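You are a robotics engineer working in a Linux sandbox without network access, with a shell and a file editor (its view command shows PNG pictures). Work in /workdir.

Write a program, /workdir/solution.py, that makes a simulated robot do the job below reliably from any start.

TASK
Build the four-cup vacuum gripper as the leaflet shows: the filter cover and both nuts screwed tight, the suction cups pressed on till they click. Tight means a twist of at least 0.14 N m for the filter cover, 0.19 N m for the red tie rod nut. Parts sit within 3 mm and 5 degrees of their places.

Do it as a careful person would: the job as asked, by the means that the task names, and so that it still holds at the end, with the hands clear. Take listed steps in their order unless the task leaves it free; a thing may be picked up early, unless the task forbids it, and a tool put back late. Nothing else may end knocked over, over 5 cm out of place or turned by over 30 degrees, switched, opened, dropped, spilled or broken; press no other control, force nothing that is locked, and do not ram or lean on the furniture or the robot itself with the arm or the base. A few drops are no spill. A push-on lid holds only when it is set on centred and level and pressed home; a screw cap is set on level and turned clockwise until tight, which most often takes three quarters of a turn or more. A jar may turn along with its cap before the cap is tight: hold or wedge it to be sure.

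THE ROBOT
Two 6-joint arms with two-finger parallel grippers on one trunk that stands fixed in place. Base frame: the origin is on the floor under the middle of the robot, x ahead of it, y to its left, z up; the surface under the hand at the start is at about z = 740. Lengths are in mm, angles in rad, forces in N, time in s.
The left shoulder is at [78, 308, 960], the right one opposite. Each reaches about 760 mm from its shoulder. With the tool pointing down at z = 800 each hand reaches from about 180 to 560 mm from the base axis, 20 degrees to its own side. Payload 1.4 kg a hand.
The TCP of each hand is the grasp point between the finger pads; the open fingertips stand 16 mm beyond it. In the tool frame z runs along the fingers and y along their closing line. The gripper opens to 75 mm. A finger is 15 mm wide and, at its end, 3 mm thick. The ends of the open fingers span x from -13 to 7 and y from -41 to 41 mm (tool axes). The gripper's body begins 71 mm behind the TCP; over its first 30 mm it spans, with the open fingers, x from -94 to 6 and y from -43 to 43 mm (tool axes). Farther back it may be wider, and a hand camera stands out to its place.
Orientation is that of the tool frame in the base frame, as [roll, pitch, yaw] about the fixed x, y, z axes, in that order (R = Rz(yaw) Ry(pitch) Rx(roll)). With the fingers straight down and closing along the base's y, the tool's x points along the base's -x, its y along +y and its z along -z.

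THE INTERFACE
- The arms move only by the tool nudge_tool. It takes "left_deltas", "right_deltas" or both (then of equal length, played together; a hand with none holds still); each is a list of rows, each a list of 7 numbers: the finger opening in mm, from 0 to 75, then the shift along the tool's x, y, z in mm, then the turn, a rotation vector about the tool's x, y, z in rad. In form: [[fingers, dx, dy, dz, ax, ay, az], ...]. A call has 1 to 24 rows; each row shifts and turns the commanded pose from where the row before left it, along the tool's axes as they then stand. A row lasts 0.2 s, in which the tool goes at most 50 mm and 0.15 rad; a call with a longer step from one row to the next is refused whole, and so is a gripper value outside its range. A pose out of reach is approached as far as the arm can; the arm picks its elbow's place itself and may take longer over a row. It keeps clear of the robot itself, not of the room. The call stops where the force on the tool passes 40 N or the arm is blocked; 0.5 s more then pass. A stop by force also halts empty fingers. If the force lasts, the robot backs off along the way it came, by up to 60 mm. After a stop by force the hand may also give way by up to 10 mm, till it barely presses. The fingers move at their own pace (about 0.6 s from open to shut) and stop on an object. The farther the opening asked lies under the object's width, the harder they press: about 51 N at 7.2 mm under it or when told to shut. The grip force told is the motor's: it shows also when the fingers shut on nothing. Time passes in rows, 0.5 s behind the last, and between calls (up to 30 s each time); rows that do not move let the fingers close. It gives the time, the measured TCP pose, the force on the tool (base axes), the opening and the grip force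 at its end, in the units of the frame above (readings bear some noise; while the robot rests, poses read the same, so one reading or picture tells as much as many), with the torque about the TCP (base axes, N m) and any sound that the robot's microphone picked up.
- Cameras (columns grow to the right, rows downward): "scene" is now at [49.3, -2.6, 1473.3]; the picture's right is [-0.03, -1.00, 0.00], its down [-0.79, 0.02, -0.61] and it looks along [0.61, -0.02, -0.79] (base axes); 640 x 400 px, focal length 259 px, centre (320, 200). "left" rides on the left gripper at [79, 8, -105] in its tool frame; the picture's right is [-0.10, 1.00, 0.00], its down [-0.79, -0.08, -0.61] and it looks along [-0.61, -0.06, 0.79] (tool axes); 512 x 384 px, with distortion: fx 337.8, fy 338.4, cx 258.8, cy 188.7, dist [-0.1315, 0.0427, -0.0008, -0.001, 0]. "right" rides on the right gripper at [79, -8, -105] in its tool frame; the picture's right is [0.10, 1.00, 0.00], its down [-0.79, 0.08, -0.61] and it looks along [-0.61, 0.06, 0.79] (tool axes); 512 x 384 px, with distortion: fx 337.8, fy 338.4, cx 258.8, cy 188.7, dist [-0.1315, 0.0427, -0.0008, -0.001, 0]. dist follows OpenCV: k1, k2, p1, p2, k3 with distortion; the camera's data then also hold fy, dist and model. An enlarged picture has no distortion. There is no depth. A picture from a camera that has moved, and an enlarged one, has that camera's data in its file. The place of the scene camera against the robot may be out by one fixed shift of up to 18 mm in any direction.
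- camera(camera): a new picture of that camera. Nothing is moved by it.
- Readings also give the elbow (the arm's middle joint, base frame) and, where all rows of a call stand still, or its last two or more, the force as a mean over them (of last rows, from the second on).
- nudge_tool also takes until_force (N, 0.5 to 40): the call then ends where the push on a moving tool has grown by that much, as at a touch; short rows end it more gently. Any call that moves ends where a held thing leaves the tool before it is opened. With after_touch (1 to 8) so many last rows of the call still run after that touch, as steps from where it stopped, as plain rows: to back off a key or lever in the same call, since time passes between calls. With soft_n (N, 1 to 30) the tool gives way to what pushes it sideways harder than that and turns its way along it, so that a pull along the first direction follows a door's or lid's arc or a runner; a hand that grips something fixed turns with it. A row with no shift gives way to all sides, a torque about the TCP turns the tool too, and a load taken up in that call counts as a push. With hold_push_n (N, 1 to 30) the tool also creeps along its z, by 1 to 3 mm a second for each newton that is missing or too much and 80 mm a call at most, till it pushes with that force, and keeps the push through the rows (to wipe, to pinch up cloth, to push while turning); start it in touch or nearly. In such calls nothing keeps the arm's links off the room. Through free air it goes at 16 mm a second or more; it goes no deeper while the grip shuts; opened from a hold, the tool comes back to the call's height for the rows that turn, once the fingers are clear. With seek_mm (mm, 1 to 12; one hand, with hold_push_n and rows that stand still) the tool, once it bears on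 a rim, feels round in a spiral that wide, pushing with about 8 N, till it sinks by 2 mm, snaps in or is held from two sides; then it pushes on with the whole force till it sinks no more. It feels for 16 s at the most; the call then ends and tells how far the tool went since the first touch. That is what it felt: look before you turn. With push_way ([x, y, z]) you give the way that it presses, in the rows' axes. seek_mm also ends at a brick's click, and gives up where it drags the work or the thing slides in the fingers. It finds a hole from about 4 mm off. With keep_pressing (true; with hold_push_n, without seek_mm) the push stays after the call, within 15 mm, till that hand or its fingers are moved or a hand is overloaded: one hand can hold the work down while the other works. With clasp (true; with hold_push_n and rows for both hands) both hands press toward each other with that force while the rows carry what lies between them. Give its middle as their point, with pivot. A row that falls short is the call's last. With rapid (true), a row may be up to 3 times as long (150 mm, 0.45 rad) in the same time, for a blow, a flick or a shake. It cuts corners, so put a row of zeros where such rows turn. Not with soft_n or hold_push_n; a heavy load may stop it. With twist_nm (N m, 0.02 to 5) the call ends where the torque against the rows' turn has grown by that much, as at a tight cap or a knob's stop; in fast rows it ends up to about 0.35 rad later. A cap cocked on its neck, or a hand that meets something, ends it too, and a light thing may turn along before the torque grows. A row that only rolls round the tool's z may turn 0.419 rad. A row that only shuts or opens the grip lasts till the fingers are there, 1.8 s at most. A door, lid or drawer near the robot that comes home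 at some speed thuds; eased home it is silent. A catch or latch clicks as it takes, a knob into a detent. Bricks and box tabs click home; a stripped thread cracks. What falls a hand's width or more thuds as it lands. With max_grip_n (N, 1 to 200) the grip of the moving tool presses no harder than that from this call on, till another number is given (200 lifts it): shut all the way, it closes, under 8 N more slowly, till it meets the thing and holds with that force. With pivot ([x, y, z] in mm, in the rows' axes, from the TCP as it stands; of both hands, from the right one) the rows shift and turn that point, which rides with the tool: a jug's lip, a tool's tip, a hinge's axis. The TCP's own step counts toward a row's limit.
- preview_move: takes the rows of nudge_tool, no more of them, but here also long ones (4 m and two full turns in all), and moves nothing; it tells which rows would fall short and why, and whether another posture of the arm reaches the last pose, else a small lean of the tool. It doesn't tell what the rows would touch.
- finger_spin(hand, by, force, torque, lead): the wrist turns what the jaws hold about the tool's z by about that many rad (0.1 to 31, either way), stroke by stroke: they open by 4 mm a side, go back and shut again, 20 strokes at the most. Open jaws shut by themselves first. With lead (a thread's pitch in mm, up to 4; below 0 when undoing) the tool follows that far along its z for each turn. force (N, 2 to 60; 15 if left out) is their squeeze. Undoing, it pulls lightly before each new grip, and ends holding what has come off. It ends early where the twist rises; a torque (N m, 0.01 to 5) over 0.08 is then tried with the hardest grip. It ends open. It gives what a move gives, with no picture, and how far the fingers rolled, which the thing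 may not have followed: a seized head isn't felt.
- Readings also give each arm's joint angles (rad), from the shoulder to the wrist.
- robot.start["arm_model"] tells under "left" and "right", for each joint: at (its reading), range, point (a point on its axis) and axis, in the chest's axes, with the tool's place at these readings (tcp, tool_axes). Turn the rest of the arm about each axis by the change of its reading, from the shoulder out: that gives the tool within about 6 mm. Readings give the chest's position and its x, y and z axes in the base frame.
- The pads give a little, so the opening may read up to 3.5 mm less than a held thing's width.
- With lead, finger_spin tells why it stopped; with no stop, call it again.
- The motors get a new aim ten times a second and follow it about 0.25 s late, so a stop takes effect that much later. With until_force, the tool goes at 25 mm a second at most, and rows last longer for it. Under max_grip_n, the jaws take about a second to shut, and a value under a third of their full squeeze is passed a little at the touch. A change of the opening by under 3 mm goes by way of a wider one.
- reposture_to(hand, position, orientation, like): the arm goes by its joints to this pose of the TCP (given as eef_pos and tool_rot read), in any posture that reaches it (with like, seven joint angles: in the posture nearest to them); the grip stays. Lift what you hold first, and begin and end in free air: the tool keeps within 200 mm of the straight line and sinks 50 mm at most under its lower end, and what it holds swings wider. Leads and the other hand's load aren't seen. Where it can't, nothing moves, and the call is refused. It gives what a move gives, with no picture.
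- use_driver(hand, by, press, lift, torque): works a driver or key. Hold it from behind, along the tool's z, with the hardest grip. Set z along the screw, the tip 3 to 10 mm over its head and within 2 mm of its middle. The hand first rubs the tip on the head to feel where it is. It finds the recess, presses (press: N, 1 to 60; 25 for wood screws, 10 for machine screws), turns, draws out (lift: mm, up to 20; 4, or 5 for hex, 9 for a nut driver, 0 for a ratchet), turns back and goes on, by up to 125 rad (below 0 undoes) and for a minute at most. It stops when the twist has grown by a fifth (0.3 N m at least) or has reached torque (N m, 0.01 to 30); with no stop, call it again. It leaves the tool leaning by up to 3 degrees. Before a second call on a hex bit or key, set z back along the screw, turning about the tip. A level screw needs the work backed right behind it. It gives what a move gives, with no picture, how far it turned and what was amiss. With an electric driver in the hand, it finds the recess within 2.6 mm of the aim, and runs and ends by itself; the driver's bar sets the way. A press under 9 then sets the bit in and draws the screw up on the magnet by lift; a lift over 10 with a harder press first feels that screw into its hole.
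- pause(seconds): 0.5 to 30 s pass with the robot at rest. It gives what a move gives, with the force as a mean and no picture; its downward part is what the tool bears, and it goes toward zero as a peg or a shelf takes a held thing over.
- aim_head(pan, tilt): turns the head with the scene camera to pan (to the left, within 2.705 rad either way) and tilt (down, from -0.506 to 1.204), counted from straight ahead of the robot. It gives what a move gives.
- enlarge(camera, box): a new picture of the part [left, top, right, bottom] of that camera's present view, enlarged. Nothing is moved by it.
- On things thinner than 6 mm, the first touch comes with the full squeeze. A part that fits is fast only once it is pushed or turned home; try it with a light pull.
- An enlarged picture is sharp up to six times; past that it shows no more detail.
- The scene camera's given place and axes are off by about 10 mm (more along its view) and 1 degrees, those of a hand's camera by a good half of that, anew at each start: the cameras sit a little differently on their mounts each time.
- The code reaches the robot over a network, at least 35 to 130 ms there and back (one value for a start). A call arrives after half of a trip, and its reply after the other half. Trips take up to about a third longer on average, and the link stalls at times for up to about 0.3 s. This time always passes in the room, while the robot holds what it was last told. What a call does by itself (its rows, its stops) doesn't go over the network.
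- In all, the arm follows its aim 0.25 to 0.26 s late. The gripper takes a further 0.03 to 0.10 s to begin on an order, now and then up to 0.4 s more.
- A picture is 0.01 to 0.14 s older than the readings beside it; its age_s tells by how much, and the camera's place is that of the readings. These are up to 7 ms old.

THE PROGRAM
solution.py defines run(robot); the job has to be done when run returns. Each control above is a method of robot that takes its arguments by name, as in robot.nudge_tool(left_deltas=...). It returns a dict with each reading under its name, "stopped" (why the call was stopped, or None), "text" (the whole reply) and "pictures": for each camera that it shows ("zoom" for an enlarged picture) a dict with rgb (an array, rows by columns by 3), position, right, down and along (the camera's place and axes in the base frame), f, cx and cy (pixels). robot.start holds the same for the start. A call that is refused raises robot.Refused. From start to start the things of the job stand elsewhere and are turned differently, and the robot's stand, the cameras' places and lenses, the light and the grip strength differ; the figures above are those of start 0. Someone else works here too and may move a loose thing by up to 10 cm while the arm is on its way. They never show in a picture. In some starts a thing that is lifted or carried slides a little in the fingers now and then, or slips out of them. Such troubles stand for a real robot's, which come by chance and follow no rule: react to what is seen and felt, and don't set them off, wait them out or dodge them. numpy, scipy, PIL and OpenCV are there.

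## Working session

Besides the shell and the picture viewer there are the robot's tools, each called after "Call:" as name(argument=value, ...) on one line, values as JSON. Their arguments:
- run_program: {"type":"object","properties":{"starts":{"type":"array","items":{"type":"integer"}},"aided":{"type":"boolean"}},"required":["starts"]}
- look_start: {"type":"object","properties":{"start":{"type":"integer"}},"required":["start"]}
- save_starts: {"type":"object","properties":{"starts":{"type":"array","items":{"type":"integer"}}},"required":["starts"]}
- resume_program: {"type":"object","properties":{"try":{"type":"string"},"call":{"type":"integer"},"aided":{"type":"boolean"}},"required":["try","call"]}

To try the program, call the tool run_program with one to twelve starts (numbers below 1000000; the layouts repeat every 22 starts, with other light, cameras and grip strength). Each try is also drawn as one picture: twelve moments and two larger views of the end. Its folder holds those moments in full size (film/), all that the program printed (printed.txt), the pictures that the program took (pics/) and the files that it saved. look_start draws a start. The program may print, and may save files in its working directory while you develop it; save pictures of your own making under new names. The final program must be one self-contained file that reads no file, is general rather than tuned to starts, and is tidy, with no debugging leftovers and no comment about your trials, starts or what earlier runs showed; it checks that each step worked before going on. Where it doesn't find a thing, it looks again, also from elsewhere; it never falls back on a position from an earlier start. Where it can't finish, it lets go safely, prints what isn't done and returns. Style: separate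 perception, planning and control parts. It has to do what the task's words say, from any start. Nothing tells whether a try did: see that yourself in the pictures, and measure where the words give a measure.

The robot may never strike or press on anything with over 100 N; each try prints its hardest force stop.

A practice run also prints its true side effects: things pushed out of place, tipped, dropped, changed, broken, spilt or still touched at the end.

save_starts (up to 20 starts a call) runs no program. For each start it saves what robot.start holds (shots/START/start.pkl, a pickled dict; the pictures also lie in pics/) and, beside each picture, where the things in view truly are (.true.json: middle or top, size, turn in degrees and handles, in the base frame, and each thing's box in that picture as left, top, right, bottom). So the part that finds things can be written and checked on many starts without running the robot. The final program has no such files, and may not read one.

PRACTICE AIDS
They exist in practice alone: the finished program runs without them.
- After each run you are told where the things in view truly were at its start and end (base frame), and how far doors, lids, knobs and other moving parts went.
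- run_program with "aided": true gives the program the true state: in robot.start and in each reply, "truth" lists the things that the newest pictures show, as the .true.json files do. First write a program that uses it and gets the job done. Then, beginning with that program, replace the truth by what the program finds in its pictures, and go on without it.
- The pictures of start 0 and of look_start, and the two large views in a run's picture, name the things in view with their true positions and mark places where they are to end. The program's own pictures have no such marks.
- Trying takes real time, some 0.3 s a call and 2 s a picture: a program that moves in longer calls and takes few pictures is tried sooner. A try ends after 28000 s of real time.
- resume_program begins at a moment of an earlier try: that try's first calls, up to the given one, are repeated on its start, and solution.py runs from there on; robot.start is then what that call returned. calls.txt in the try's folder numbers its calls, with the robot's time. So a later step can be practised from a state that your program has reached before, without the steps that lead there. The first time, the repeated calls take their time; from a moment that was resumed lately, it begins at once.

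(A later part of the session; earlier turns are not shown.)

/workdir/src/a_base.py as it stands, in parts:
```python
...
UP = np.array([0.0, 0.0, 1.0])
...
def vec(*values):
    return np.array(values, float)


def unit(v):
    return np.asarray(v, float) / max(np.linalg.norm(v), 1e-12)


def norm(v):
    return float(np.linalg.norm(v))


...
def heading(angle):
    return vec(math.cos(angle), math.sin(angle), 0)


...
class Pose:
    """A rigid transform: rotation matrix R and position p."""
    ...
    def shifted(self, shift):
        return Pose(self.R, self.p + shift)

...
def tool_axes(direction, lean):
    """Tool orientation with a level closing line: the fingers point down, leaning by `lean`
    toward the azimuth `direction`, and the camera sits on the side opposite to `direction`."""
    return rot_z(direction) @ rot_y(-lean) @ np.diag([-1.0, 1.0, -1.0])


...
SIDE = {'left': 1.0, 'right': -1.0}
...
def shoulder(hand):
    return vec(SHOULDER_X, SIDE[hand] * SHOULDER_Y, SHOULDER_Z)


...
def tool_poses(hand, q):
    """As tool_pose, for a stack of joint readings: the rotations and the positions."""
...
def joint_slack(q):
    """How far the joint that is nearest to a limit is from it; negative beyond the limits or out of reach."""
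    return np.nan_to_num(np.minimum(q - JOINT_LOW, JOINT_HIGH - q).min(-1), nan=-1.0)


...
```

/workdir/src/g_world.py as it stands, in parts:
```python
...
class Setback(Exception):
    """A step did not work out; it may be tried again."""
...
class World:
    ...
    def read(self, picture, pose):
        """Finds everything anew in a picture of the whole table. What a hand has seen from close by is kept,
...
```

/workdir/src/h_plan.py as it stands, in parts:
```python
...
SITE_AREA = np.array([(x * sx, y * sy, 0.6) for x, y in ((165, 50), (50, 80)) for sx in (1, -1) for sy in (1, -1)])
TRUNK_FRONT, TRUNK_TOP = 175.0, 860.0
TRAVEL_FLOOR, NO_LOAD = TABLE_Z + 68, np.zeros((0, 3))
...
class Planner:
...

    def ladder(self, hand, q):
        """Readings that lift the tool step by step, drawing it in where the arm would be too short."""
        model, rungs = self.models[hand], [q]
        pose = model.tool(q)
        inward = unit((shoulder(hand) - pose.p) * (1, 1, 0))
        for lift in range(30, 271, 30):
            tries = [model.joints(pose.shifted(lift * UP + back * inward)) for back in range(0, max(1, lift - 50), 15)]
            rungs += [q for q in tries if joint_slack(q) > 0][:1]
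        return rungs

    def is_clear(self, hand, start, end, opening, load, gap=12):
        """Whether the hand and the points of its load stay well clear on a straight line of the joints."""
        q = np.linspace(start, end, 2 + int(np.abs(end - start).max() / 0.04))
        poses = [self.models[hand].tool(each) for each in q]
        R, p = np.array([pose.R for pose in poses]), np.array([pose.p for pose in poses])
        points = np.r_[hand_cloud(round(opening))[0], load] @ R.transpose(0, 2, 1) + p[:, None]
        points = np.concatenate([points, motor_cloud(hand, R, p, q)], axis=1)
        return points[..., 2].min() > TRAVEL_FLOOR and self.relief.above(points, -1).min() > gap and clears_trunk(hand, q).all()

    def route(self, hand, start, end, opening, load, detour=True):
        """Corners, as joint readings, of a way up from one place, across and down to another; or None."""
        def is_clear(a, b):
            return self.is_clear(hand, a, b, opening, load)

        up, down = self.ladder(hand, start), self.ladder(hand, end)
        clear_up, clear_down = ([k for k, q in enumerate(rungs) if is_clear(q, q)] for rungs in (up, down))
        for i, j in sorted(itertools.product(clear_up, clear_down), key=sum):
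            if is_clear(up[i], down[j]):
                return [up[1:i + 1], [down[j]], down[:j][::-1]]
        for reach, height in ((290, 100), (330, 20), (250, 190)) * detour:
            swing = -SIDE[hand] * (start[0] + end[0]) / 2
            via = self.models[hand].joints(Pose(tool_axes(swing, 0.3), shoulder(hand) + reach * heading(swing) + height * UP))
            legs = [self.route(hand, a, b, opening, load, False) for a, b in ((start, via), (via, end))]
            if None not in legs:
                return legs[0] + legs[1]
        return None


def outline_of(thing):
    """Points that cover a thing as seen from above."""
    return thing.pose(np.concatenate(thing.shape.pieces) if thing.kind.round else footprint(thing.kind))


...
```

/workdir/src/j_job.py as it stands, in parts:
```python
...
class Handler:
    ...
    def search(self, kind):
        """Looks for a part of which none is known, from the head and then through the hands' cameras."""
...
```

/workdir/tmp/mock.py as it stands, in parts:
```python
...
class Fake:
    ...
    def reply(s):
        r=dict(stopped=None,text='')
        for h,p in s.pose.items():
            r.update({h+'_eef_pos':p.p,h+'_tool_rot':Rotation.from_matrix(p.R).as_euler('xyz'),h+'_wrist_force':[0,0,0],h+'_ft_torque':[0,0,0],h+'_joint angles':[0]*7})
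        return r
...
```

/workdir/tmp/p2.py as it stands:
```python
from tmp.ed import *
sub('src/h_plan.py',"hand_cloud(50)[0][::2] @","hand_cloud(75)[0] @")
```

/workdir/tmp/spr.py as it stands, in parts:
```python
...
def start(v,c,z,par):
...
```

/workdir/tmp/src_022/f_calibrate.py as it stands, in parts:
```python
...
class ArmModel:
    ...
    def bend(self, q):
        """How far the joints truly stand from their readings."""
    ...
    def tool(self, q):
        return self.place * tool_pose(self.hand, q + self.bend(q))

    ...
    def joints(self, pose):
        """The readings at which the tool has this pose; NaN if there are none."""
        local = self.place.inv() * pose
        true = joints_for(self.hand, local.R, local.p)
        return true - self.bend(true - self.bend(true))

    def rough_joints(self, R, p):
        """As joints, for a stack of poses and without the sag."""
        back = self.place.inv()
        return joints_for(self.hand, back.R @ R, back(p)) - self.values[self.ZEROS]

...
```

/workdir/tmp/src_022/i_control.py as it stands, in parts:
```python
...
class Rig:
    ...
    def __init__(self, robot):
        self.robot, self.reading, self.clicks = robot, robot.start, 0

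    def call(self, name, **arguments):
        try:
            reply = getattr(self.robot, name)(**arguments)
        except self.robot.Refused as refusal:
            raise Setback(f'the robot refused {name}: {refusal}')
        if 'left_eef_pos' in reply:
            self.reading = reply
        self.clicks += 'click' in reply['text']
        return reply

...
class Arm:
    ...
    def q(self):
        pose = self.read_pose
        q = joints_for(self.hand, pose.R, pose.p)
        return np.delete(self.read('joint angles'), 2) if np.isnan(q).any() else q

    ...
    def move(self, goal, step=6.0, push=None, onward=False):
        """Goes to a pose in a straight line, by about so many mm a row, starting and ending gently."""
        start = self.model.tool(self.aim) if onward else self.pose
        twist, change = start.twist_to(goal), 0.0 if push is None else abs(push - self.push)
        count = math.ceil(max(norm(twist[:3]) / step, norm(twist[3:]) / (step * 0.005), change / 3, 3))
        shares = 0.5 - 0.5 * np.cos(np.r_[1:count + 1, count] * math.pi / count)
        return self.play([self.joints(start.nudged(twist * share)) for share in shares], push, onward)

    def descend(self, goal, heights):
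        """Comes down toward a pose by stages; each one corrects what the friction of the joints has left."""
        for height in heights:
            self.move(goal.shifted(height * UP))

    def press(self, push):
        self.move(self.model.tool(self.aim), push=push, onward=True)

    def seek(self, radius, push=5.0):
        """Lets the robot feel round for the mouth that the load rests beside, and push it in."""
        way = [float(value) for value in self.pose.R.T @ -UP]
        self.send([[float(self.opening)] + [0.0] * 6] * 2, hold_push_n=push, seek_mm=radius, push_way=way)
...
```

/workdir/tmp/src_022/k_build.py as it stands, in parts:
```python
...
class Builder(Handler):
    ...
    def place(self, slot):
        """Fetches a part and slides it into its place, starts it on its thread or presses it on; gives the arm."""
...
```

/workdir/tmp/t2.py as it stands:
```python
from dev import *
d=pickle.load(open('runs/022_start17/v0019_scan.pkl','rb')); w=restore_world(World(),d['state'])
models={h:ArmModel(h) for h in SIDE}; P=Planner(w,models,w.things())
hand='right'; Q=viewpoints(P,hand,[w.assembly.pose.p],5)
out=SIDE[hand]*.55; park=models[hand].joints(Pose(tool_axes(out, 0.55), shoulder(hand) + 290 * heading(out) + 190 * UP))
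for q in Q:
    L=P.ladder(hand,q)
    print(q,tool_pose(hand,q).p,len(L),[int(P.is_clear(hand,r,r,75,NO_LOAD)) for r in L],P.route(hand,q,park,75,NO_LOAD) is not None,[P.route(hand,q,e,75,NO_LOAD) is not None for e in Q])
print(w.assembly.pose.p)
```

```bash
cd /workdir; cat > tmp/p3.py <<'EOF'
from tmp.ed import *
f='src/h_plan.py'
cut(f,'    def ladder(self, hand, q):','    def is_clear(','''    def ladder(self, hand, q):
        """Readings that lift the tool step by step: straight up, then drawing it in, and at last from the shoulder alone."""
        model, rungs = self.models[hand], [q]
        pose = model.tool(q)
        inward = unit((shoulder(hand) - pose.p) * (1, 1, 0))
        for lift in range(30, 271, 30):
            tries = [model.joints(pose.shifted(lift * UP + back * inward)) for back in range(0, max(1, lift - 50), 15)]
            rungs += [q for q in tries if joint_slack(q) > 0][:1]
        while len(rungs) < 8:
            rungs.append(rungs[-1] - (0, 0.08, 0, 0, 0, 0))
        return rungs

''')
cut(f,'        for reach, height in ((290, 100)','\n\ndef outline_of','''        swings = -SIDE[hand] * vec((start[0] + end[0]) / 2, start[0], end[0])
        for swing, (reach, height, lean) in itertools.product(swings, DETOURS * detour):
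            via = self.models[hand].joints(Pose(tool_axes(swing, lean), shoulder(hand) + reach * heading(swing) + height * UP))
            out = self.route(hand, start, via, opening, load, False)
            back = out and self.route(hand, via, end, opening, load, False)
            if back:
                return out + back
        return None
''')
sub(f,'''TRUNK_FRONT, TRUNK_TOP''','''DETOURS = [(290, 100, 0.3), (330, 20, 0.3), (250, 190, 0.3), (400, 150, 0.7)]
TRUNK_FRONT, TRUNK_TOP''')
sub(f,'''        poses = [self.models[hand].tool(each) for each in q]
        R, p = np.array([pose.R for pose in poses]), np.array([pose.p for pose in poses])
''','''        R, p = self.models[hand].rough_tools(q)
''')
sub('src/f_calibrate.py','''    def rough_joints(self, R, p):''','''    def rough_tools(self, q):
        """As tool, for a stack of readings along a way: the rotations and the positions."""
        R, p = tool_poses(self.hand, q + np.linspace(self.bend(q[0]), self.bend(q[-1]), len(q)))
        return self.place.R @ R, self.place(p)

    def rough_joints(self, R, p):''')

f='src/i_control.py'
sub(f,"self.robot, self.reading, self.clicks = robot, robot.start, 0","self.robot, self.reading, self.snaps = robot, robot.start, 0")
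sub(f,"self.clicks += 'click' in reply['text']","self.snaps += any('heard' in line and ('snap' in line or 'click' in line) for line in reply['text'].splitlines())")
cut(f,'    def descend(self','    def press(','''    def descend(self, goal, heights):
        """Comes down toward a pose by stages; each one corrects what the friction of the joints has left."""
        for stage in [goal.shifted(height * UP) for height in heights]:
            self.move(stage)
            if norm(self.pose.p - stage.p) > 4.5:
                self.move(stage)
            if norm(self.pose.p - stage.p) > 4.5:
                self.move(self.pose.shifted(25 * UP), push=min(self.push, 0.0))
                raise Setback('the hand does not get where it should')

''')
EOF
./py tmp/p3.py; ./py tmp/t2.py; grep -h -o "heard: [a-z ,]*" runs/02*/moves.txt | sort | uniq -c; grep -h "put down" -A1 runs/022*/log.txt | head -0; grep -h 'at grip' runs/022*/log.txt | sed 's/.*at grip//' | tr -d '[]' | awk '{d=sqrt($1*$1+$2*$2+$3*$3); if(d>2.5)print d,$0}' | sort -n | tail -30
```

```text
[ 0.58  0.5   1.61  0.83  1.53 -0.2 ] [390.28 -87.15 873.37] 8 [1, 1, 1, 1, 1, 1, 1, 1] True [True, True, True, True, True]
[1.03 0.65 1.37 1.12 2.08 1.56] [314.4   45.66 879.89] 8 [1, 1, 1, 1, 1, 1, 1, 1] True [True, True, True, True, True]
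[0.34 0.96 0.9  1.37 1.17 1.37] [461.54 -48.39 892.43] 8 [1, 1, 1, 1, 1, 1, 1, 1] True [True, True, True, True, True]
[ 0.15  0.71  1.26  1.24  1.07 -1.7 ] [ 481.25 -196.21  879.89] 8 [1, 1, 1, 1, 1, 1, 1, 1] True [True, True, True, True, True]
[ 0.83  0.57  1.32  1.16  1.97 -1.81] [435.66 -42.73 952.31] 8 [1, 1, 1, 1, 1, 1, 1, 1] True [True, True, True, True, True]
[447.95 -40.69 740.  ]
     28 heard: snap
      1 heard: thud
3.39251  -1.65  0.29 -2.95  0.   0.  -0.2
3.87563  -0.43  0.3  -3.84 -0.1  0.1 -0.2
4.1344  -0.66  0.76 -4.01 0.1 0.  0.1
4.24939  -1.57 -1.   -3.82 0.4 0.3 0.2
4.598   0.86 -1.18  4.36 -0.1 -0.6 -0. 
4.70916  -0.75 -0.29 -4.64 -0.2  0.4  0.1
5.71725  -2.15 -0.63 -5.26  0.1  0.6 -0.1
6.02214  -2.22  0.87 -5.53 0.2 0.4 0.2
6.15501  -1.4  -1.11 -5.89 -0.6  0.5  0. 
7.59209   0.43  1.5  -7.43  0.1 -0.1 -0. 
7.87108  -0.55  0.17 -7.85  0.2 -0.   0.2
7.91207  -2.47  1.62 -7.34 0.8 0.6 0.2
7.957  -1.03  0.03 -7.89 0.1 0.2 0.1
8.04372  -1.33  2.91 -7.38 1.  0.5 0.2
8.14391  -3.09 -1.06 -7.46 -0.2  0.5  0.1
8.46937  -0.51 -0.26 -8.45  0.   0.  -0.1
8.85486  -1.12  1.21 -8.7  0.4 0.1 0.3
20.6629   -3.22   1.92 -20.32 1.  0.4 0.3
20.7107   -3.8    2.84 -20.16 1.1 0.5 0.4
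21.1645   -1.38   1.29 -21.08  0.4 -0.2  0.5
37.7473   -0.63   1.78 -37.7  0.3 0.2 0. 
37.7948   -0.85   0.63 -37.78 0.2 0.2 0.2
38.2317   -2.12  -0.99 -38.16  0.3  0.3 -0.2
39.1013    0.41   2.92 -38.99  0.4 -0.  -0.1
39.1081    0.82   0.86 -39.09  0.2  0.1 -0.1
39.2284    1.01   1.41 -39.19 0.5 0.  0. 
40.4904   -0.19   1.27 -40.47  0.2 -0.   0.2
40.7932   -0.9   -0.52 -40.78 0.4 0.  0.2
42.1894   -0.56  -0.69 -42.18  0.4 -0.1 -0.1
46.3869   -0.18  -2.29 -46.33 0.5 0.3 0.1
```

```bash
cd /workdir; for d in runs/022_start*; do awk -v d=$d '/PLAN/{k=$4" "$5; pl=$0} /at grip/{s=$0; sub(/.*at grip/,"",s); gsub(/[\[\]]/,"",s); split(s,a," "); n=sqrt(a[1]^2+a[2]^2+a[3]^2); if(n>3.3 && n<15) print substr(d,10),$1,n,substr(pl,index(pl,"PLAN")+5,100)}' $d/log.txt; done
```

```text
start0 [118 8.46937 flange [439.63 -33.64 796.  ] r dir14 lean6 sl6 op55 > r dir90 lean6 sl6 op55 0.1 final
start0 [990 3.39251 suction cup [ 488.69 -559.14  752.47] r dir-45 lean12 sl12 op49 > r dir45 lean12 sl12 op49 0.2 final
start0 [1022 4.1344 suction cup [ 561.65 -214.38  752.47] r dir0 lean18 sl18 op49 > r dir45 lean18 sl18 op49 0.5 final
start10 [586 8.14391 plunger [504.85 -47.   770.24] r dir45 lean12 sl12 op29 > r dir45 lean12 sl12 op29 0.3 final
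start11 [272 4.598 spacer [490.4  -40.54 761.99] l dir75 lean-6 sl-6 op39 > l dir75 lean-6 sl-6 op39 0.4 final
start12 [637 3.30003 plunger [365.61 633.3  770.23] l dir90 lean6 sl6 op29 > l dir75 lean6 sl6 op29 0.1 final
start19 [155 7.91207 flange [479.25 129.93 796.01] l dir-80 lean6 sl6 op55 > l dir60 lean6 sl6 op55 0.1 final
start19 [183 8.04372 flange [465.29 134.49 796.01] l dir-84 lean6 sl6 op55 > l dir60 lean6 sl6 op55 0.0 final
start19 [1205 3.36765 suction cup [586.55 -46.4  760.48] r dir0 lean30 sl30 op49 > r dir45 lean30 sl30 op49 1.3 final
start2 [102 8.85486 flange [492.35  52.1  796.  ] l dir-91 lean6 sl6 op55 > l dir60 lean6 sl6 op55 0.1 final
start3 [117 6.02214 flange [529.71  44.36 796.  ] l dir-90 lean30 sl30 op55 > l dir-110 lean30 sl30 op55 0.3 final
start3 [322 6.15501 spacer [494.97 561.19 750.97] l dir-30 lean6 sl-84 op39 > l dir-30 lean6 sl-84 op39 4.1 stop
start5 [653 3.87563 plunger [ 652.34 -483.08  770.22] r dir-15 lean30 sl30 op29 > r dir60 lean30 sl30 op29 1.4 final
start5 [766 7.59209 plunger [279.04 149.8  770.24] r dir165 lean0 sl0 op29 > r dir-60 lean0 sl0 op29 0.1 final
start6 [165 7.87108 flange [465.42 132.8  796.01] l dir-73 lean6 sl6 op55 > l dir70 lean6 sl6 op55 0.0 final
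start6 [505 4.24939 spring [ 657.62 -282.43  750.01] r dir0 lean24 sl24 op34 > r dir30 lean24 sl24 op34 0.8 final
start6 [683 3.31048 plunger [334.21 596.9  748.94] l dir60 lean6 sl-74 op37 > l dir30 lean6 sl-79 op37 3.5 stop
start7 [93 7.957 flange [427.63 101.09 796.  ] l dir13 lean6 sl6 op55 > l dir70 lean6 sl6 op55 0.1 final
start7 [319 5.71725 spacer [579.91 276.08 770.  ] l dir-120 lean-6 sl-6 op39 > l dir-120 lean-6 sl-6 op39 0.6 final
start7 [661 4.70916 plunger [576.2  -35.42 770.23] r dir30 lean30 sl30 op29 > r dir30 lean30 sl30 op29 1.9 stop
```

```bash
cd /workdir; cat tmp/mv.sh; tmp/mv.sh 022_start10 580 588 200; echo; tmp/mv.sh 022_start5 760 768 200; echo;  tmp/mv.sh 022_start7 314 321 200; echo; tmp/mv.sh 022_start3 112 119 200; echo; tmp/mv.sh 022_start3 317 324 200
```

```text
#!/bin/bash
awk -F'[][ ]' -v a=$2 -v b=$3 '$2>=a && $2<=b' runs/$1/moves.txt | sed -E "s/'push_way': [^}]*//; s/; the commanded pose.*//" | cut -c1-${4:-200}
[581 948.5] nudge l 10  p [311.2, 452.7, 1151.5] F [-0.2, -0.1, -1.1] T [-0.01, -0.03, 0.01] w 28.8 0.1 
[582 952.5] nudge r 17  p [491.6, -31.1, 836.4] F [-0.5, -0.6, -0.3] T [0.0, 0.01, -0.01] w 28.8 0.0 
[584 954.1] nudge r 4  p [494.9, -29.4, 823.4] F [-0.5, -0.9, -0.4] T [-0.02, 0.0, 0.01] w 22.6 0.1 
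[585 955.5] nudge r 4  p [492.0, -31.1, 812.6] F [0.8, 1.5, -1.0] T [0.01, 0.0, -0.01] w 22.6 0.0 
[586 956.8] nudge r 4  p [496.9, -28.7, 802.4] F [2.4, 1.9, 0.5] T [-0.03, 0.01, 0.02] w 22.6 0.1 
[587 958.4] nudge r 1 {'max_grip_n': 20.0} p [495.0, -29.1, 798.4] F [-0.45, -0.27, -0.07] T [0.02, -0.04, 0.0] w 10.8 21.7 
[588 960.3] nudge r 7  p [494.5, -30.1, 833.0] F [0.6, -0.1, -0.3] T [-0.02, 0.0, -0.01] w 10.8 21.2 

[761 1296.0] nudge r 24  p [287.4, 135.2, 860.1] F [1.0, -0.8, 0.5] T [-0.04, 0.01, -0.01] w 28.8 0.1 
[762 1297.0] nudge r 2  p [257.3, 154.3, 844.8] F [0.9, 2.6, 0.1] T [-0.02, 0.04, -0.01] w 28.8 0.2 
[764 1299.3] nudge r 4  p [255.6, 153.9, 832.1] F [0.5, -0.6, -0.1] T [-0.02, 0.05, 0.01] w 23.4 0.1 
[765 1300.7] nudge r 4  p [255.0, 154.1, 827.1] F [0.3, 0.2, 1.2] T [0.0, -0.03, 0.0] w 23.4 0.1 
[766 1301.9] nudge r 5  p [254.6, 152.8, 811.1] F [0.5, 0.9, -0.2] T [-0.03, -0.01, -0.02] w 23.4 0.0 ["right hand out of reach, approached as far as the arm can: row 3 (row 3: the arm would meet the 
[767 1303.3] nudge r 1 {'max_grip_n': 20.0} p [254.7, 152.5, 810.0] F [-0.45, -0.82, -0.06] T [-0.01, 0.04, -0.04] w 10.8 17.3 
[768 1305.5] nudge r 7  p [254.0, 151.2, 843.6] F [-0.8, -3.1, -0.3] T [0.02, 0.02, 0.02] w 10.8 17.6 

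[314 518.3] nudge l 24  p [586.4, 254.8, 845.2] F [-4.0, 1.4, -1.0] T [0.0, 0.0, -0.02] w 38.9 0.0 
[315 519.3] nudge l 2  p [598.8, 262.8, 841.5] F [-2.2, 0.4, 0.2] T [0.02, -0.01, 0.01] w 38.9 0.1 
[317 521.1] nudge l 5  p [600.3, 264.3, 819.7] F [-0.7, 1.1, 1.4] T [-0.02, 0.03, -0.05] w 38.9 0.1 
[318 522.5] nudge l 4  p [599.6, 266.2, 809.9] F [4.7, -0.8, -0.7] T [0.02, -0.03, 0.01] w 38.9 0.1 
[319 523.9] nudge l 4  p [602.4, 265.8, 801.9] F [-0.5, 0.7, 1.0] T [-0.01, 0.03, 0.0] w 38.9 0.0 
[320 525.8] nudge l 1 {'max_grip_n': 20.0} p [601.3, 265.7, 799.2] F [-1.14, -0.01, 0.29] T [-0.02, 0.02, 0.0] w 21.2 16.2 
[321 527.8] nudge l 7  p [600.4, 265.7, 835.9] F [0.4, 0.1, -0.8] T [0.04, 0.0, 0.01] w 21.2 15.6 

[113 189.7] nudge l 24  p [550.3, 47.2, 814.5] F [1.6, -0.6, 0.9] T [0.01, -0.01, 0.01] w 55.1 0.0 
[115 192.2] nudge l 7  p [550.7, 45.7, 785.4] F [0.0, -0.1, 0.1] T [0.02, 0.0, 0.02] w 55.1 0.1 
[116 193.6] nudge l 4  p [546.9, 46.3, 772.9] F [-1.6, 0.5, 0.3] T [0.02, 0.0, -0.01] w 55.1 0.1 
[117 195.0] nudge l 4  p [551.4, 44.7, 777.3] F [1.3, 0.6, 1.2] T [-0.01, 0.02, -0.01] w 55.1 0.1 
[118 196.4] nudge l 1 {'max_grip_n': 60.0} p [550.4, 44.8, 774.9] F [1.32, -0.59, 0.77] T [0.18, 0.22, 0.02] w 37.7 57.9 
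[119 198.4] nudge l 7  p [550.9, 45.3, 809.2] F [0.0, 0.4, -6.7] T [-0.01, -0.06, -0.01] w 37.7 58.3 

[318 537.5] nudge l 14  p [497.0, 575.4, 798.4] F [1.8, 1.0, 0.7] T [0.01, 0.0, 0.0] w 38.9 0.1 
[320 539.1] nudge l 4  p [503.6, 579.4, 801.1] F [-1.1, -1.1, 0.0] T [0.03, -0.01, -0.01] w 38.9 0.1 
[321 540.5] nudge l 4  p [499.5, 577.7, 779.7] F [1.3, 0.8, -0.7] T [-0.02, 0.0, 0.03] w 38.9 0.0 
[322 541.8] nudge l 4  p [502.2, 578.8, 772.2] F [2.9, 2.9, -0.5] T [-0.01, 0.01, -0.03] w 38.9 0.0 
[323 543.8] nudge l 1 {'max_grip_n': 20.0} p [500.9, 578.1, 766.3] F [-0.34, -0.41, 0.26] T [-0.01, -0.01, 0.01] w 21.5 17.1 
[324 545.9] nudge l 7  p [502.6, 578.1, 809.8] F [-1.3, -1.3, -0.7] T [0.02, -0.02, -0.01] w 21.1 16.3 
```

```bash
cd /workdir; cat > tmp/t3.py <<'EOF'
import re,glob,numpy as np
np.set_printoptions(precision=2,suppress=True,linewidth=200)
B=[];G=[];T=[]
for f in glob.glob('runs/022*/log.txt'):
    L=open(f).read().split('\n')
    for i,l in enumerate(L):
        m=re.search(r'\] before -?\d -?\d \[([^\]]*)\] \[([^\]]*)\]',l)
        if m:
            B.append([float(x) for x in (m[1]+' '+m[2]).split()])
            m=re.search(r'tap \[([^\]]*)\]',L[i+1]); T.append([float(x) for x in m[1].split()])
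        m=re.search(r'at grip \[([^\]]*)\] \[([^\]]*)\]',l)
        if m: G.append([float(x) for x in (m[1]+' '+m[2]).split()])
B=np.array(B);G=np.array(G);T=np.array(T)
print(len(B),np.percentile(np.hypot(B[:,0],B[:,1]),[25,50,75,90,97]),np.percentile(B[:,2],[5,25,50,75,95]))
print('tap',np.percentile(np.hypot(T[:,0],T[:,1]),[25,50,75,90,97]))
print(len(G),np.percentile(np.hypot(G[:,0],G[:,1]),[25,50,75,90,97]),np.percentile(G[:,2],[5,25,50,75,95]))
EOF
./py tmp/t3.py; grep -A14 'PLAN spring' runs/022_start0/log.txt | tail -60 | cut -c1-190
```

```text
185 [0.36 0.62 0.99 1.25 1.49] [0.38 1.77 2.43 3.09 4.04]
tap [0.37 0.59 0.95 1.4  2.38]
294 [0.51 0.85 1.26 1.89 2.39] [-8.09 -1.41 -0.42  0.27  1.34]
[413 712s] before 0 0 [-0.    0.25  3.46] [-0.2  0.1 -0.1]
[414 713s]   tap [ 0.3  -0.06 10.2 ] [-0.2 -0.1 -0. ] [0.4, 1.2, 5.9]
[415 730s]   seek [ 1.06 -0.47  9.99] [-0.5 -0.8 -0.2] [0.2, 0.6, 7.1] 
[418 733s] assembly 0.8 451 [ 1.52 -1.1  -0.  ] [ 0.1  0.1 -0.1] TRUE[8.4 3.6 0. ] tilt0 yaw-96.0
[419 733s] load 0.66 [-0.05 -0.01  0.06] [-0.  -0.2 -0. ] at [-0.12 -0.01  8.84] 16.7 TRUE[ 8.7  5.6 -3.2] tilt1 yaw161.0
[422 738s] before 0 0 [-0.81 -0.25  2.81] [-0.3  0.1 -0.2]
[423 740s]   tap [-0.4  -1.07  2.88] [-0.1  0.5 -0.4] [-1.2, 0.3, 1.8]
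[425 742s]   SHORT spring 0.0 [-1.22 -0.35  2.05] [0.2 0.2 0.1] [-0.3, 0.0, 10.3]
--
[429 746s] PLAN spring [379.52  77.54 750.  ] l dir0 lean0 sl0 op34 > l dir-135 lean0 sl0 op34 0.0 final
[432 755s] sight spring 0.66 0.54 [-0.27 -0.1  -0.18] [-0.   0.1 -0. ] TRUE[9.7 3.6 0.2] tilt0 yaw-13.0
[435 759s] at grip [-0.52  0.91 -0.73] [0.  0.1 0.1]
[438 763s] load 0.5 [0.15 0.24 0.01] [-0.  0. -0.] at [-1.13  0.24  7.86] 17.3 TRUE[10.4  2.9 -0.6] tilt1 yaw-13.0
[441 771s] assembly 0.82 757 [ 0.39 -1.64  0.17] [ 0.   0.1 -0.2] TRUE[ 9.4  4.  -0.2] tilt0 yaw-96.0
[443 773s] assembly 0.82 659 [-0.45  0.02  0.04] [ 0.1  0.1 -0. ] TRUE[ 9.9  4.  -0. ] tilt0 yaw-96.0
[444 773s] load 0.59 [-0.03  0.01  0.01] [-0. -0. -0.] at [-1.16  0.25  7.86] 17.3 TRUE[9.6 3.8 0. ] tilt0 yaw-147.0
[447 778s] before 0 0 [-0.14  0.31  1.8 ] [-0.1  0.1 -0.1]
[448 780s]   tap [0.29 0.25 1.86] [-0.1 -0.2  0. ] [1.8, -0.4, -0.8]
[449 781s]   SHORT spring 0.0 [-0.09  0.78 -0.42] [-0.  0.  0.] [0.5, 0.1, 1.9]
[453 785s] assembly 0.79 687 [0.48 0.28 0.2 ] [-0.   0.   0.2] TRUE[ 9.5  3.7 -0.2] tilt0 yaw-96.0
[453 785s] VERIFY spring 0.4 0.84 TRUE[ 9.2  3.9 -0.2] tilt0 yaw-148.0
[453 785s] CHECKPOINT before spring -120.0
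[453 785s] PLAN spring [421.32  89.94 748.64] l dir30 lean6 sl6 op34 > l dir-60 lean6 sl6 op34 0.2 final
[456 792s] sight spring 0.64 0.48 [ 0.84  0.13 -0.68] [ 0.1 -0.7 -0. ] TRUE[8. 3. 2.] tilt0 yaw-62.0
[459 797s] at grip [-0.46  0.31 -0.86] [ 0.   0.1 -0.1]
[462 801s] load 0.51 [-0.4  -0.06 -0.  ] [-0. -0.  0.] at [-1.33 -0.06  8.66] 17.3 TRUE[7.1 2.8 1.6] tilt0 yaw-62.0
[464 807s] assembly 0.76 405 [-0.43 -0.71  0.07] [-0.   0.1 -0.1] TRUE[ 9.9  4.4 -0.1] tilt0 yaw-96.0
[466 809s] assembly 0.8 420 [-0.6  -0.05  0.03] [ 0.   0.  -0.1] TRUE[10.5  4.4 -0. ] tilt0 yaw-96.0
[467 809s] load 0.57 [-0.29  0.19  0.04] [ 0. -0. -0.] at [-1.63  0.13  8.71] 17.3 TRUE[11.4  5.9  2.7] tilt1 yaw-152.0
[470 813s] before 0 0 [-0.02 -0.07  3.44] [ 0.1  0.1 -0.1]
[471 815s]   tap [ 0.91 -1.74  5.61] [-0.4 -0.1 -0.1] [0.2, 0.2, 0.9]
[472 832s]   seek [ 1.88 -2.15  4.77] [-2.4 -0.7  0.3] [0.0, -3.0, 7.6] 
[475 835s] assembly 0.81 396 [1.42 0.96 0.24] [-0.1  0.   0.6] TRUE[ 9.1  3.4 -0.2] tilt0 yaw-96.0
[476 835s] load 0.54 [-0.22 -0.16 -0.01] [-0.  0.  0.] at [-1.85 -0.03  8.7 ] 17.3 TRUE[9.1 5.5 2.5] tilt1 yaw-154.0
[479 840s] before 0 0 [-0.17  1.76 -0.59] [0.1 0.1 0.1]
[480 841s]   tap [0.03 0.21 5.37] [ 0.1 -0.1  0.1] [-1.4, 1.1, 1.4]
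[481 859s]   seek [1.62 0.14 3.25] [-1.6 -0.1 -1.1] [0.4, -1.1, 7.3] 
--
[487 866s] PLAN spring [ 683.46 -363.62  749.98] r dir0 lean42 sl42 op28 > r dir75 lean42 sl42 op34 1.7 stop
[490 875s] sight spring 0.6 0.36 [-0.24  1.27 -1.4 ] [-0.1  0.7 -0.1] TRUE[11.7  5.3  1.4] tilt0 yaw-87.0
[493 880s] at grip [-0.86  0.14 -2.08] [-0.1  0.4 -0.1]
[496 883s] load 0.46 [ 0.12 -0.01  0.  ] [ 0. -0. -0.] at [-0.19 -0.01  7.91] 17.0 TRUE[11.6  4.5  1.3] tilt1 yaw-87.0
[499 890s] load 0.45 [0.03 0.04 0.  ] [-0. -0.  0.] at [-0.16  0.03  7.91] 17.0 TRUE[10.7  4.5  1. ] tilt1 yaw-12.0
[499 890s] put down 0.0
[506 899s] sight spring 0.52 0.63 [ 0.26  2.66 -0.  ] [ 0.4  0.  -0. ] TRUE[10.   3.1  0. ] tilt0 yaw-12.0
[506 899s] PLAN spring [410.01   1.87 750.  ] l dir30 lean0 sl0 op34 > l dir45 lean0 sl0 op34 0.0 final
[509 908s] sight spring 0.61 0.41 [-0.52 -1.44  0.11] [ 0. -0. -0.] TRUE[10.5  4.6 -0.1] tilt0 yaw-12.0
[512 913s] at grip [0.17 0.08 0.24] [-0.2  0.1 -0.1]
[515 916s] load 0.54 [-0.99  0.33  0.01] [-0.  0. -0.] at [-1.76  0.33  7.17] 16.7 TRUE[11.1  4.3  0.2] tilt1 yaw-9.0
[517 920s] assembly 0.79 415 [ 0.18 -0.24  0.35] [0.1 0.2 0. ] TRUE[ 9.9  3.7 -0.3] tilt0 yaw-96.0
[519 922s] assembly 0.77 552 [-1.06 -0.91  0.47] [ 0.   0.2 -0.2] TRUE[10.9  4.6 -0.5] tilt0 yaw-96.0
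[520 922s] load 0.63 [-0.02  0.04  0.01] [-0.  0. -0.] at [-1.78  0.37  7.18] 16.7 TRUE[9.2 3.9 0.3] tilt1 yaw6.0
[523 927s] before 0 0 [ 0.29 -0.57  2.11] [-0.1 -0.  -0. ]
[524 928s]   tap [ 1.77 -1.03  6.91] [-0.3 -0.4  0. ] [0.0, -0.2, 5.7]
[525 945s]   seek [ 2.07 -0.71  6.52] [-1.9 -0.2 -1.1] [-2.3, 0.5, 6.2] 
[528 948s] assembly 0.76 559 [0.12 0.63 0.47] [ 0.2  0.2 -0.1] TRUE[10.8  4.  -0.5] tilt0 yaw-96.0
[529 948s] load 0.6 [-0.02 -0.03  0.01] [-0. -0. -0.] at [-1.81  0.34  7.19] 16.7 TRUE[ 9.7  3.5 -0. ] tilt2 yaw6.0
[532 953s] before 0 0 [-1.25  0.27  2.75] [ 0.1  0.1 -0. ]
[533 955s]   tap [0.36 0.06 1.42] [ 0.1  0.1 -0. ] [-0.1, 0.0, 0.2]
[534 956s]   SHORT spring 0.0 [-0.41  0.97 -1.2 ] [0.3 0.3 0.1] [-0.5, 0.1, 1.0]
```

```bash
cd /workdir; grep -h -E 'VERIFY (nut|filter cover)|TIGHTEN|turned|pull|stroke' runs/022_start7/log.txt | cut -c1-150 | head -48; grep -h -E 'VERIFY' runs/022*/log.txt | awk '{n=$4; i=5; if($5 ~ /^[a-z]/){n=n $5; i=6}; if(n!="nut" && n!="filtercover") print n, $i, $(i+1)}' | sort -k1,1 -k2,2n | awk '{a[$1]=a[$1]" "$2"/"$3} END{for(k in a) print k, a[k]}'
```

```text
[168 262s]   turned 75 [0.68 1.13 3.27] [  0.3   0.4 -74.5] [-0.6, -0.6, 8.0] 0.03 
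[170 265s]   pull [-0.5 -0.   0.5] [0. 0. 0.] [0.1, -0.2, 0.7]
[175 271s] VERIFY filter cover 5.1 0.79 TRUE[19.2 -9.6  3.7] tilt0 yaw-125.0
[181 279s] VERIFY filter cover 5.0 0.82 TRUE[19.5 -9.8  4. ] tilt0 yaw-125.0
[184 288s] stroke 75 [ 0.64  0.71 -0.71] [ -0.7   0.1 -74.3] 0.04 
[188 293s] VERIFY filter cover 4.7 0.86 TRUE[ 19.  -10.2   2.7] tilt0 yaw164.0
[191 301s] stroke 75 [ 1.08  0.57 -0.4 ] [ -0.3  -0.  -74.2] 0.04 
[195 306s] VERIFY filter cover 4.3 0.86 TRUE[ 18.2 -10.4   2.8] tilt0 yaw90.0
[197 313s] stroke 75 [-0.09 -0.06 -0.61] [ -0.6  -0.3 -74.2] 0.01 
[201 318s] VERIFY filter cover 4.3 0.86 TRUE[ 19.1 -10.3   2.7] tilt0 yaw16.0
[203 325s] stroke 75 [ 0.54  0.32 -0.71] [ -0.4  -0.  -74.4] 0.04 
[207 330s] VERIFY filter cover 4.1 0.86 TRUE[ 19.  -10.4   2.9] tilt0 yaw-58.0
[210 337s] stroke 75 [ 0.65  0.01 -0.71] [ -0.5   0.1 -74.2] 0.0 
[214 342s] VERIFY filter cover 3.7 0.87 TRUE[ 19.2 -10.5   1.9] tilt0 yaw-132.0
[217 350s] stroke 75 [ 0.35 -0.29 -0.69] [ -0.6  -0.2 -74. ] 0.0 
[221 355s] VERIFY filter cover 3.5 0.83 TRUE[20.  -9.3  1.8] tilt0 yaw154.0
[224 363s] stroke 75 [ 0.24 -0.38 -0.33] [ -0.2  -0.3 -74.3] -0.01 
[228 368s] VERIFY filter cover 3.5 0.86 TRUE[19.1 -9.7  1.9] tilt0 yaw81.0
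[231 374s] stroke 75 [ 0.55  0.2  -0.22] [ -0.3  -0.3 -74.4] 0.04 
[235 380s] VERIFY filter cover 2.8 0.84 TRUE[19.8 -8.7  0.7] tilt0 yaw7.0
[238 386s] stroke 75 [ 0.3   0.14 -0.72] [ -0.6  -0.5 -74.4] 0.06 
[242 391s] VERIFY filter cover 2.6 0.87 TRUE[ 18.9 -10.3   0.7] tilt0 yaw-68.0
[245 400s] stroke 75 [ 0.16 -1.18 -0.91] [ -0.6  -0.2 -74.4] 0.07 
[249 405s] VERIFY filter cover 2.1 0.85 TRUE[ 18.8 -10.6   0.8] tilt0 yaw-141.0
[251 410s] stroke 75 [ 0.83  1.11 -0.7 ] [ -0.4   0.1 -74.1] 0.06 
[255 415s] VERIFY filter cover 2.0 0.83 TRUE[ 19.3 -10.1   0.8] tilt0 yaw145.0
[257 422s] stroke 75 [ 0.26 -0.49 -0.61] [ -0.4   0.  -74.1] 0.05 
[261 427s] VERIFY filter cover 1.8 0.86 TRUE[ 18.1 -10.   -0.3] tilt0 yaw71.0
[264 436s] stroke 75 [-0.02 -1.2  -0.37] [ -0.8  -0.3 -74.5] 0.04 
[268 441s] VERIFY filter cover 1.3 0.84 TRUE[18.9 -9.8 -0.1] tilt0 yaw-3.0
[271 447s] stroke 75 [-0.28 -0.22 -0.17] [ -0.5  -0.  -29.7] -0.08 
[275 451s] VERIFY filter cover 1.3 0.89 TRUE[ 18.6 -10.6  -0.1] tilt0 yaw-32.0
[285 462s] TIGHTEN 9.0 [0.16 0.14 0.2  0.2  0.23 0.24 0.35] [-0.34 -0.55 -0.92] [-0.1  0.1  3.1] 
[290 466s] VERIFY filter cover 1.6 0.79 TRUE[18.6 -8.9 -0.1] tilt0 yaw-56.0
[740 1191s]   turned 135 [-0.46 -1.11  7.15] [   0.3    0.3 -134.3] [0.9, -3.5, 8.2] 0.08 
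[742 1194s]   pull [-0.2   0.39  0.11] [0.1 0.1 0. ] [-0.6, 1.6, -1.4]
[747 1200s] VERIFY nut 8.1 0.76 TRUE[18.2 -9.3  5.5] tilt0 yaw-95.0
[753 1212s] VERIFY nut 8.9 0.73 TRUE[17.7 -9.4  6.3] tilt0 yaw-95.0
[756 1222s] stroke 135 [ 0.58  0.46 -0.96] [  -0.6   -0.2 -134.7] 0.04 
[760 1229s] VERIFY nut 8.2 0.72 TRUE[ 17.8 -10.1   6.5] tilt0 yaw131.0
[763 1243s] stroke 135 [ 0.56  0.16 -1.07] [  -1.    -0.7 -134.5] 0.05 
[767 1249s] VERIFY nut 7.7 0.73 TRUE[ 17.8 -10.1   5.5] tilt0 yaw-3.0
[770 1263s] stroke 135 [ 0.22 -1.07 -1.03] [  -1.1   -0.4 -134.3] 0.03 
[774 1269s] VERIFY nut 7.3 0.74 TRUE[ 18.3 -10.    5.6] tilt0 yaw-137.0
[776 1281s] stroke 135 [ 0.97  0.54 -0.87] [  -0.7    0.1 -134.3] 0.03 
[780 1287s] VERIFY nut 6.9 0.75 TRUE[ 17.7 -10.2   4.5] tilt0 yaw89.0
[783 1298s] stroke 135 [ 1.48  0.93 -0.75] [  -0.9   -0.2 -134. ] 0.08 
[787 1305s] VERIFY nut 6.6 0.75 TRUE[ 17.9 -10.2   4.6] tilt0 yaw-45.0
spacer  -0.5/0.61 -0.2/0.56 -0.2/0.65 0.1/0.72 0.1/0.73 0.2/0.71 0.2/0.74 0.3/0.58 0.3/0.67 0.3/0.75 0.4/0.61 0.4/0.8 0.7/0.69 0.7/0.72 0.9/0.67 1.1/0.57 2.3/0.75
suctioncup  -0.2/0.85 -0.1/0.76 0.0/0.83 0.1/0.8 0.1/0.82 0.1/0.83 0.2/0.8 0.2/0.83 0.3/0.8 0.3/0.82 0.3/0.84 0.4/0.82 0.4/0.83 0.4/0.86 0.4/0.88 0.5/0.85 0.6/0.84 0.6/0.86 0.6/0.88 0.7/0.74 0.7/0.87 0.7/0.87 0.7/0.88 0.9/0.78 1.0/0.84 1.1/0.9 1.2/0.86 1.4/0.26 1.4/0.8 2.4/0.26
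keeperbar  -0.9/0.89 -0.5/0.87 -0.5/0.87 0.1/0.77 0.2/0.86 0.2/0.86 0.3/0.9 0.3/0.93
filterelement  -0.9/0.92 -0.4/0.94 -0.2/0.91 -0.2/0.94 -0.1/0.94 -0.0/0.91 -0.0/0.92 0.0/0.91 0.5/0.9 0.6/0.82 0.6/0.92
plunger  -0.5/0.41 -0.2/0.73 -0.0/0.78 -0.0/0.91 0.0/0.82 0.1/0.72 0.1/0.72 0.1/0.74 0.1/0.85 0.2/0.74 0.2/0.82 0.3/0.75 0.4/0.77 0.4/0.8 0.4/0.86 0.5/0.33 0.5/0.74 0.5/0.81 0.6/0.77 0.7/0.74 0.7/0.8 0.7/0.81 0.8/0.83 0.9/0.82 1.0/0.72 1.0/0.76 1.0/0.81 1.0/0.85 1.3/0.71 1.3/0.78 2.0/0.8 2.3/0.72
carrierbar  0.0/0.89 0.1/0.85 0.1/0.88 0.3/0.83 0.5/0.85 0.5/0.87 0.6/0.92 0.8/0.8
spring  -0.6/0.75 -0.2/0.76 -0.1/0.55 -0.1/0.78 -0.0/0.77 0.1/0.7 0.1/0.76 0.1/0.79 0.2/0.74 0.2/0.78 0.2/0.81 0.3/0.64 0.3/0.67 0.4/0.76 0.4/0.84 0.5/0.72 0.6/0.72 0.6/0.84 0.7/0.76 0.8/0.68 0.8/0.82 0.9/0.76 0.9/0.79 1.0/0.56 1.0/0.74 1.1/0.77 1.3/0.71 1.3/0.82 1.7/0.79 1.8/0.6 2.7/0.85 3.4/0.32
```

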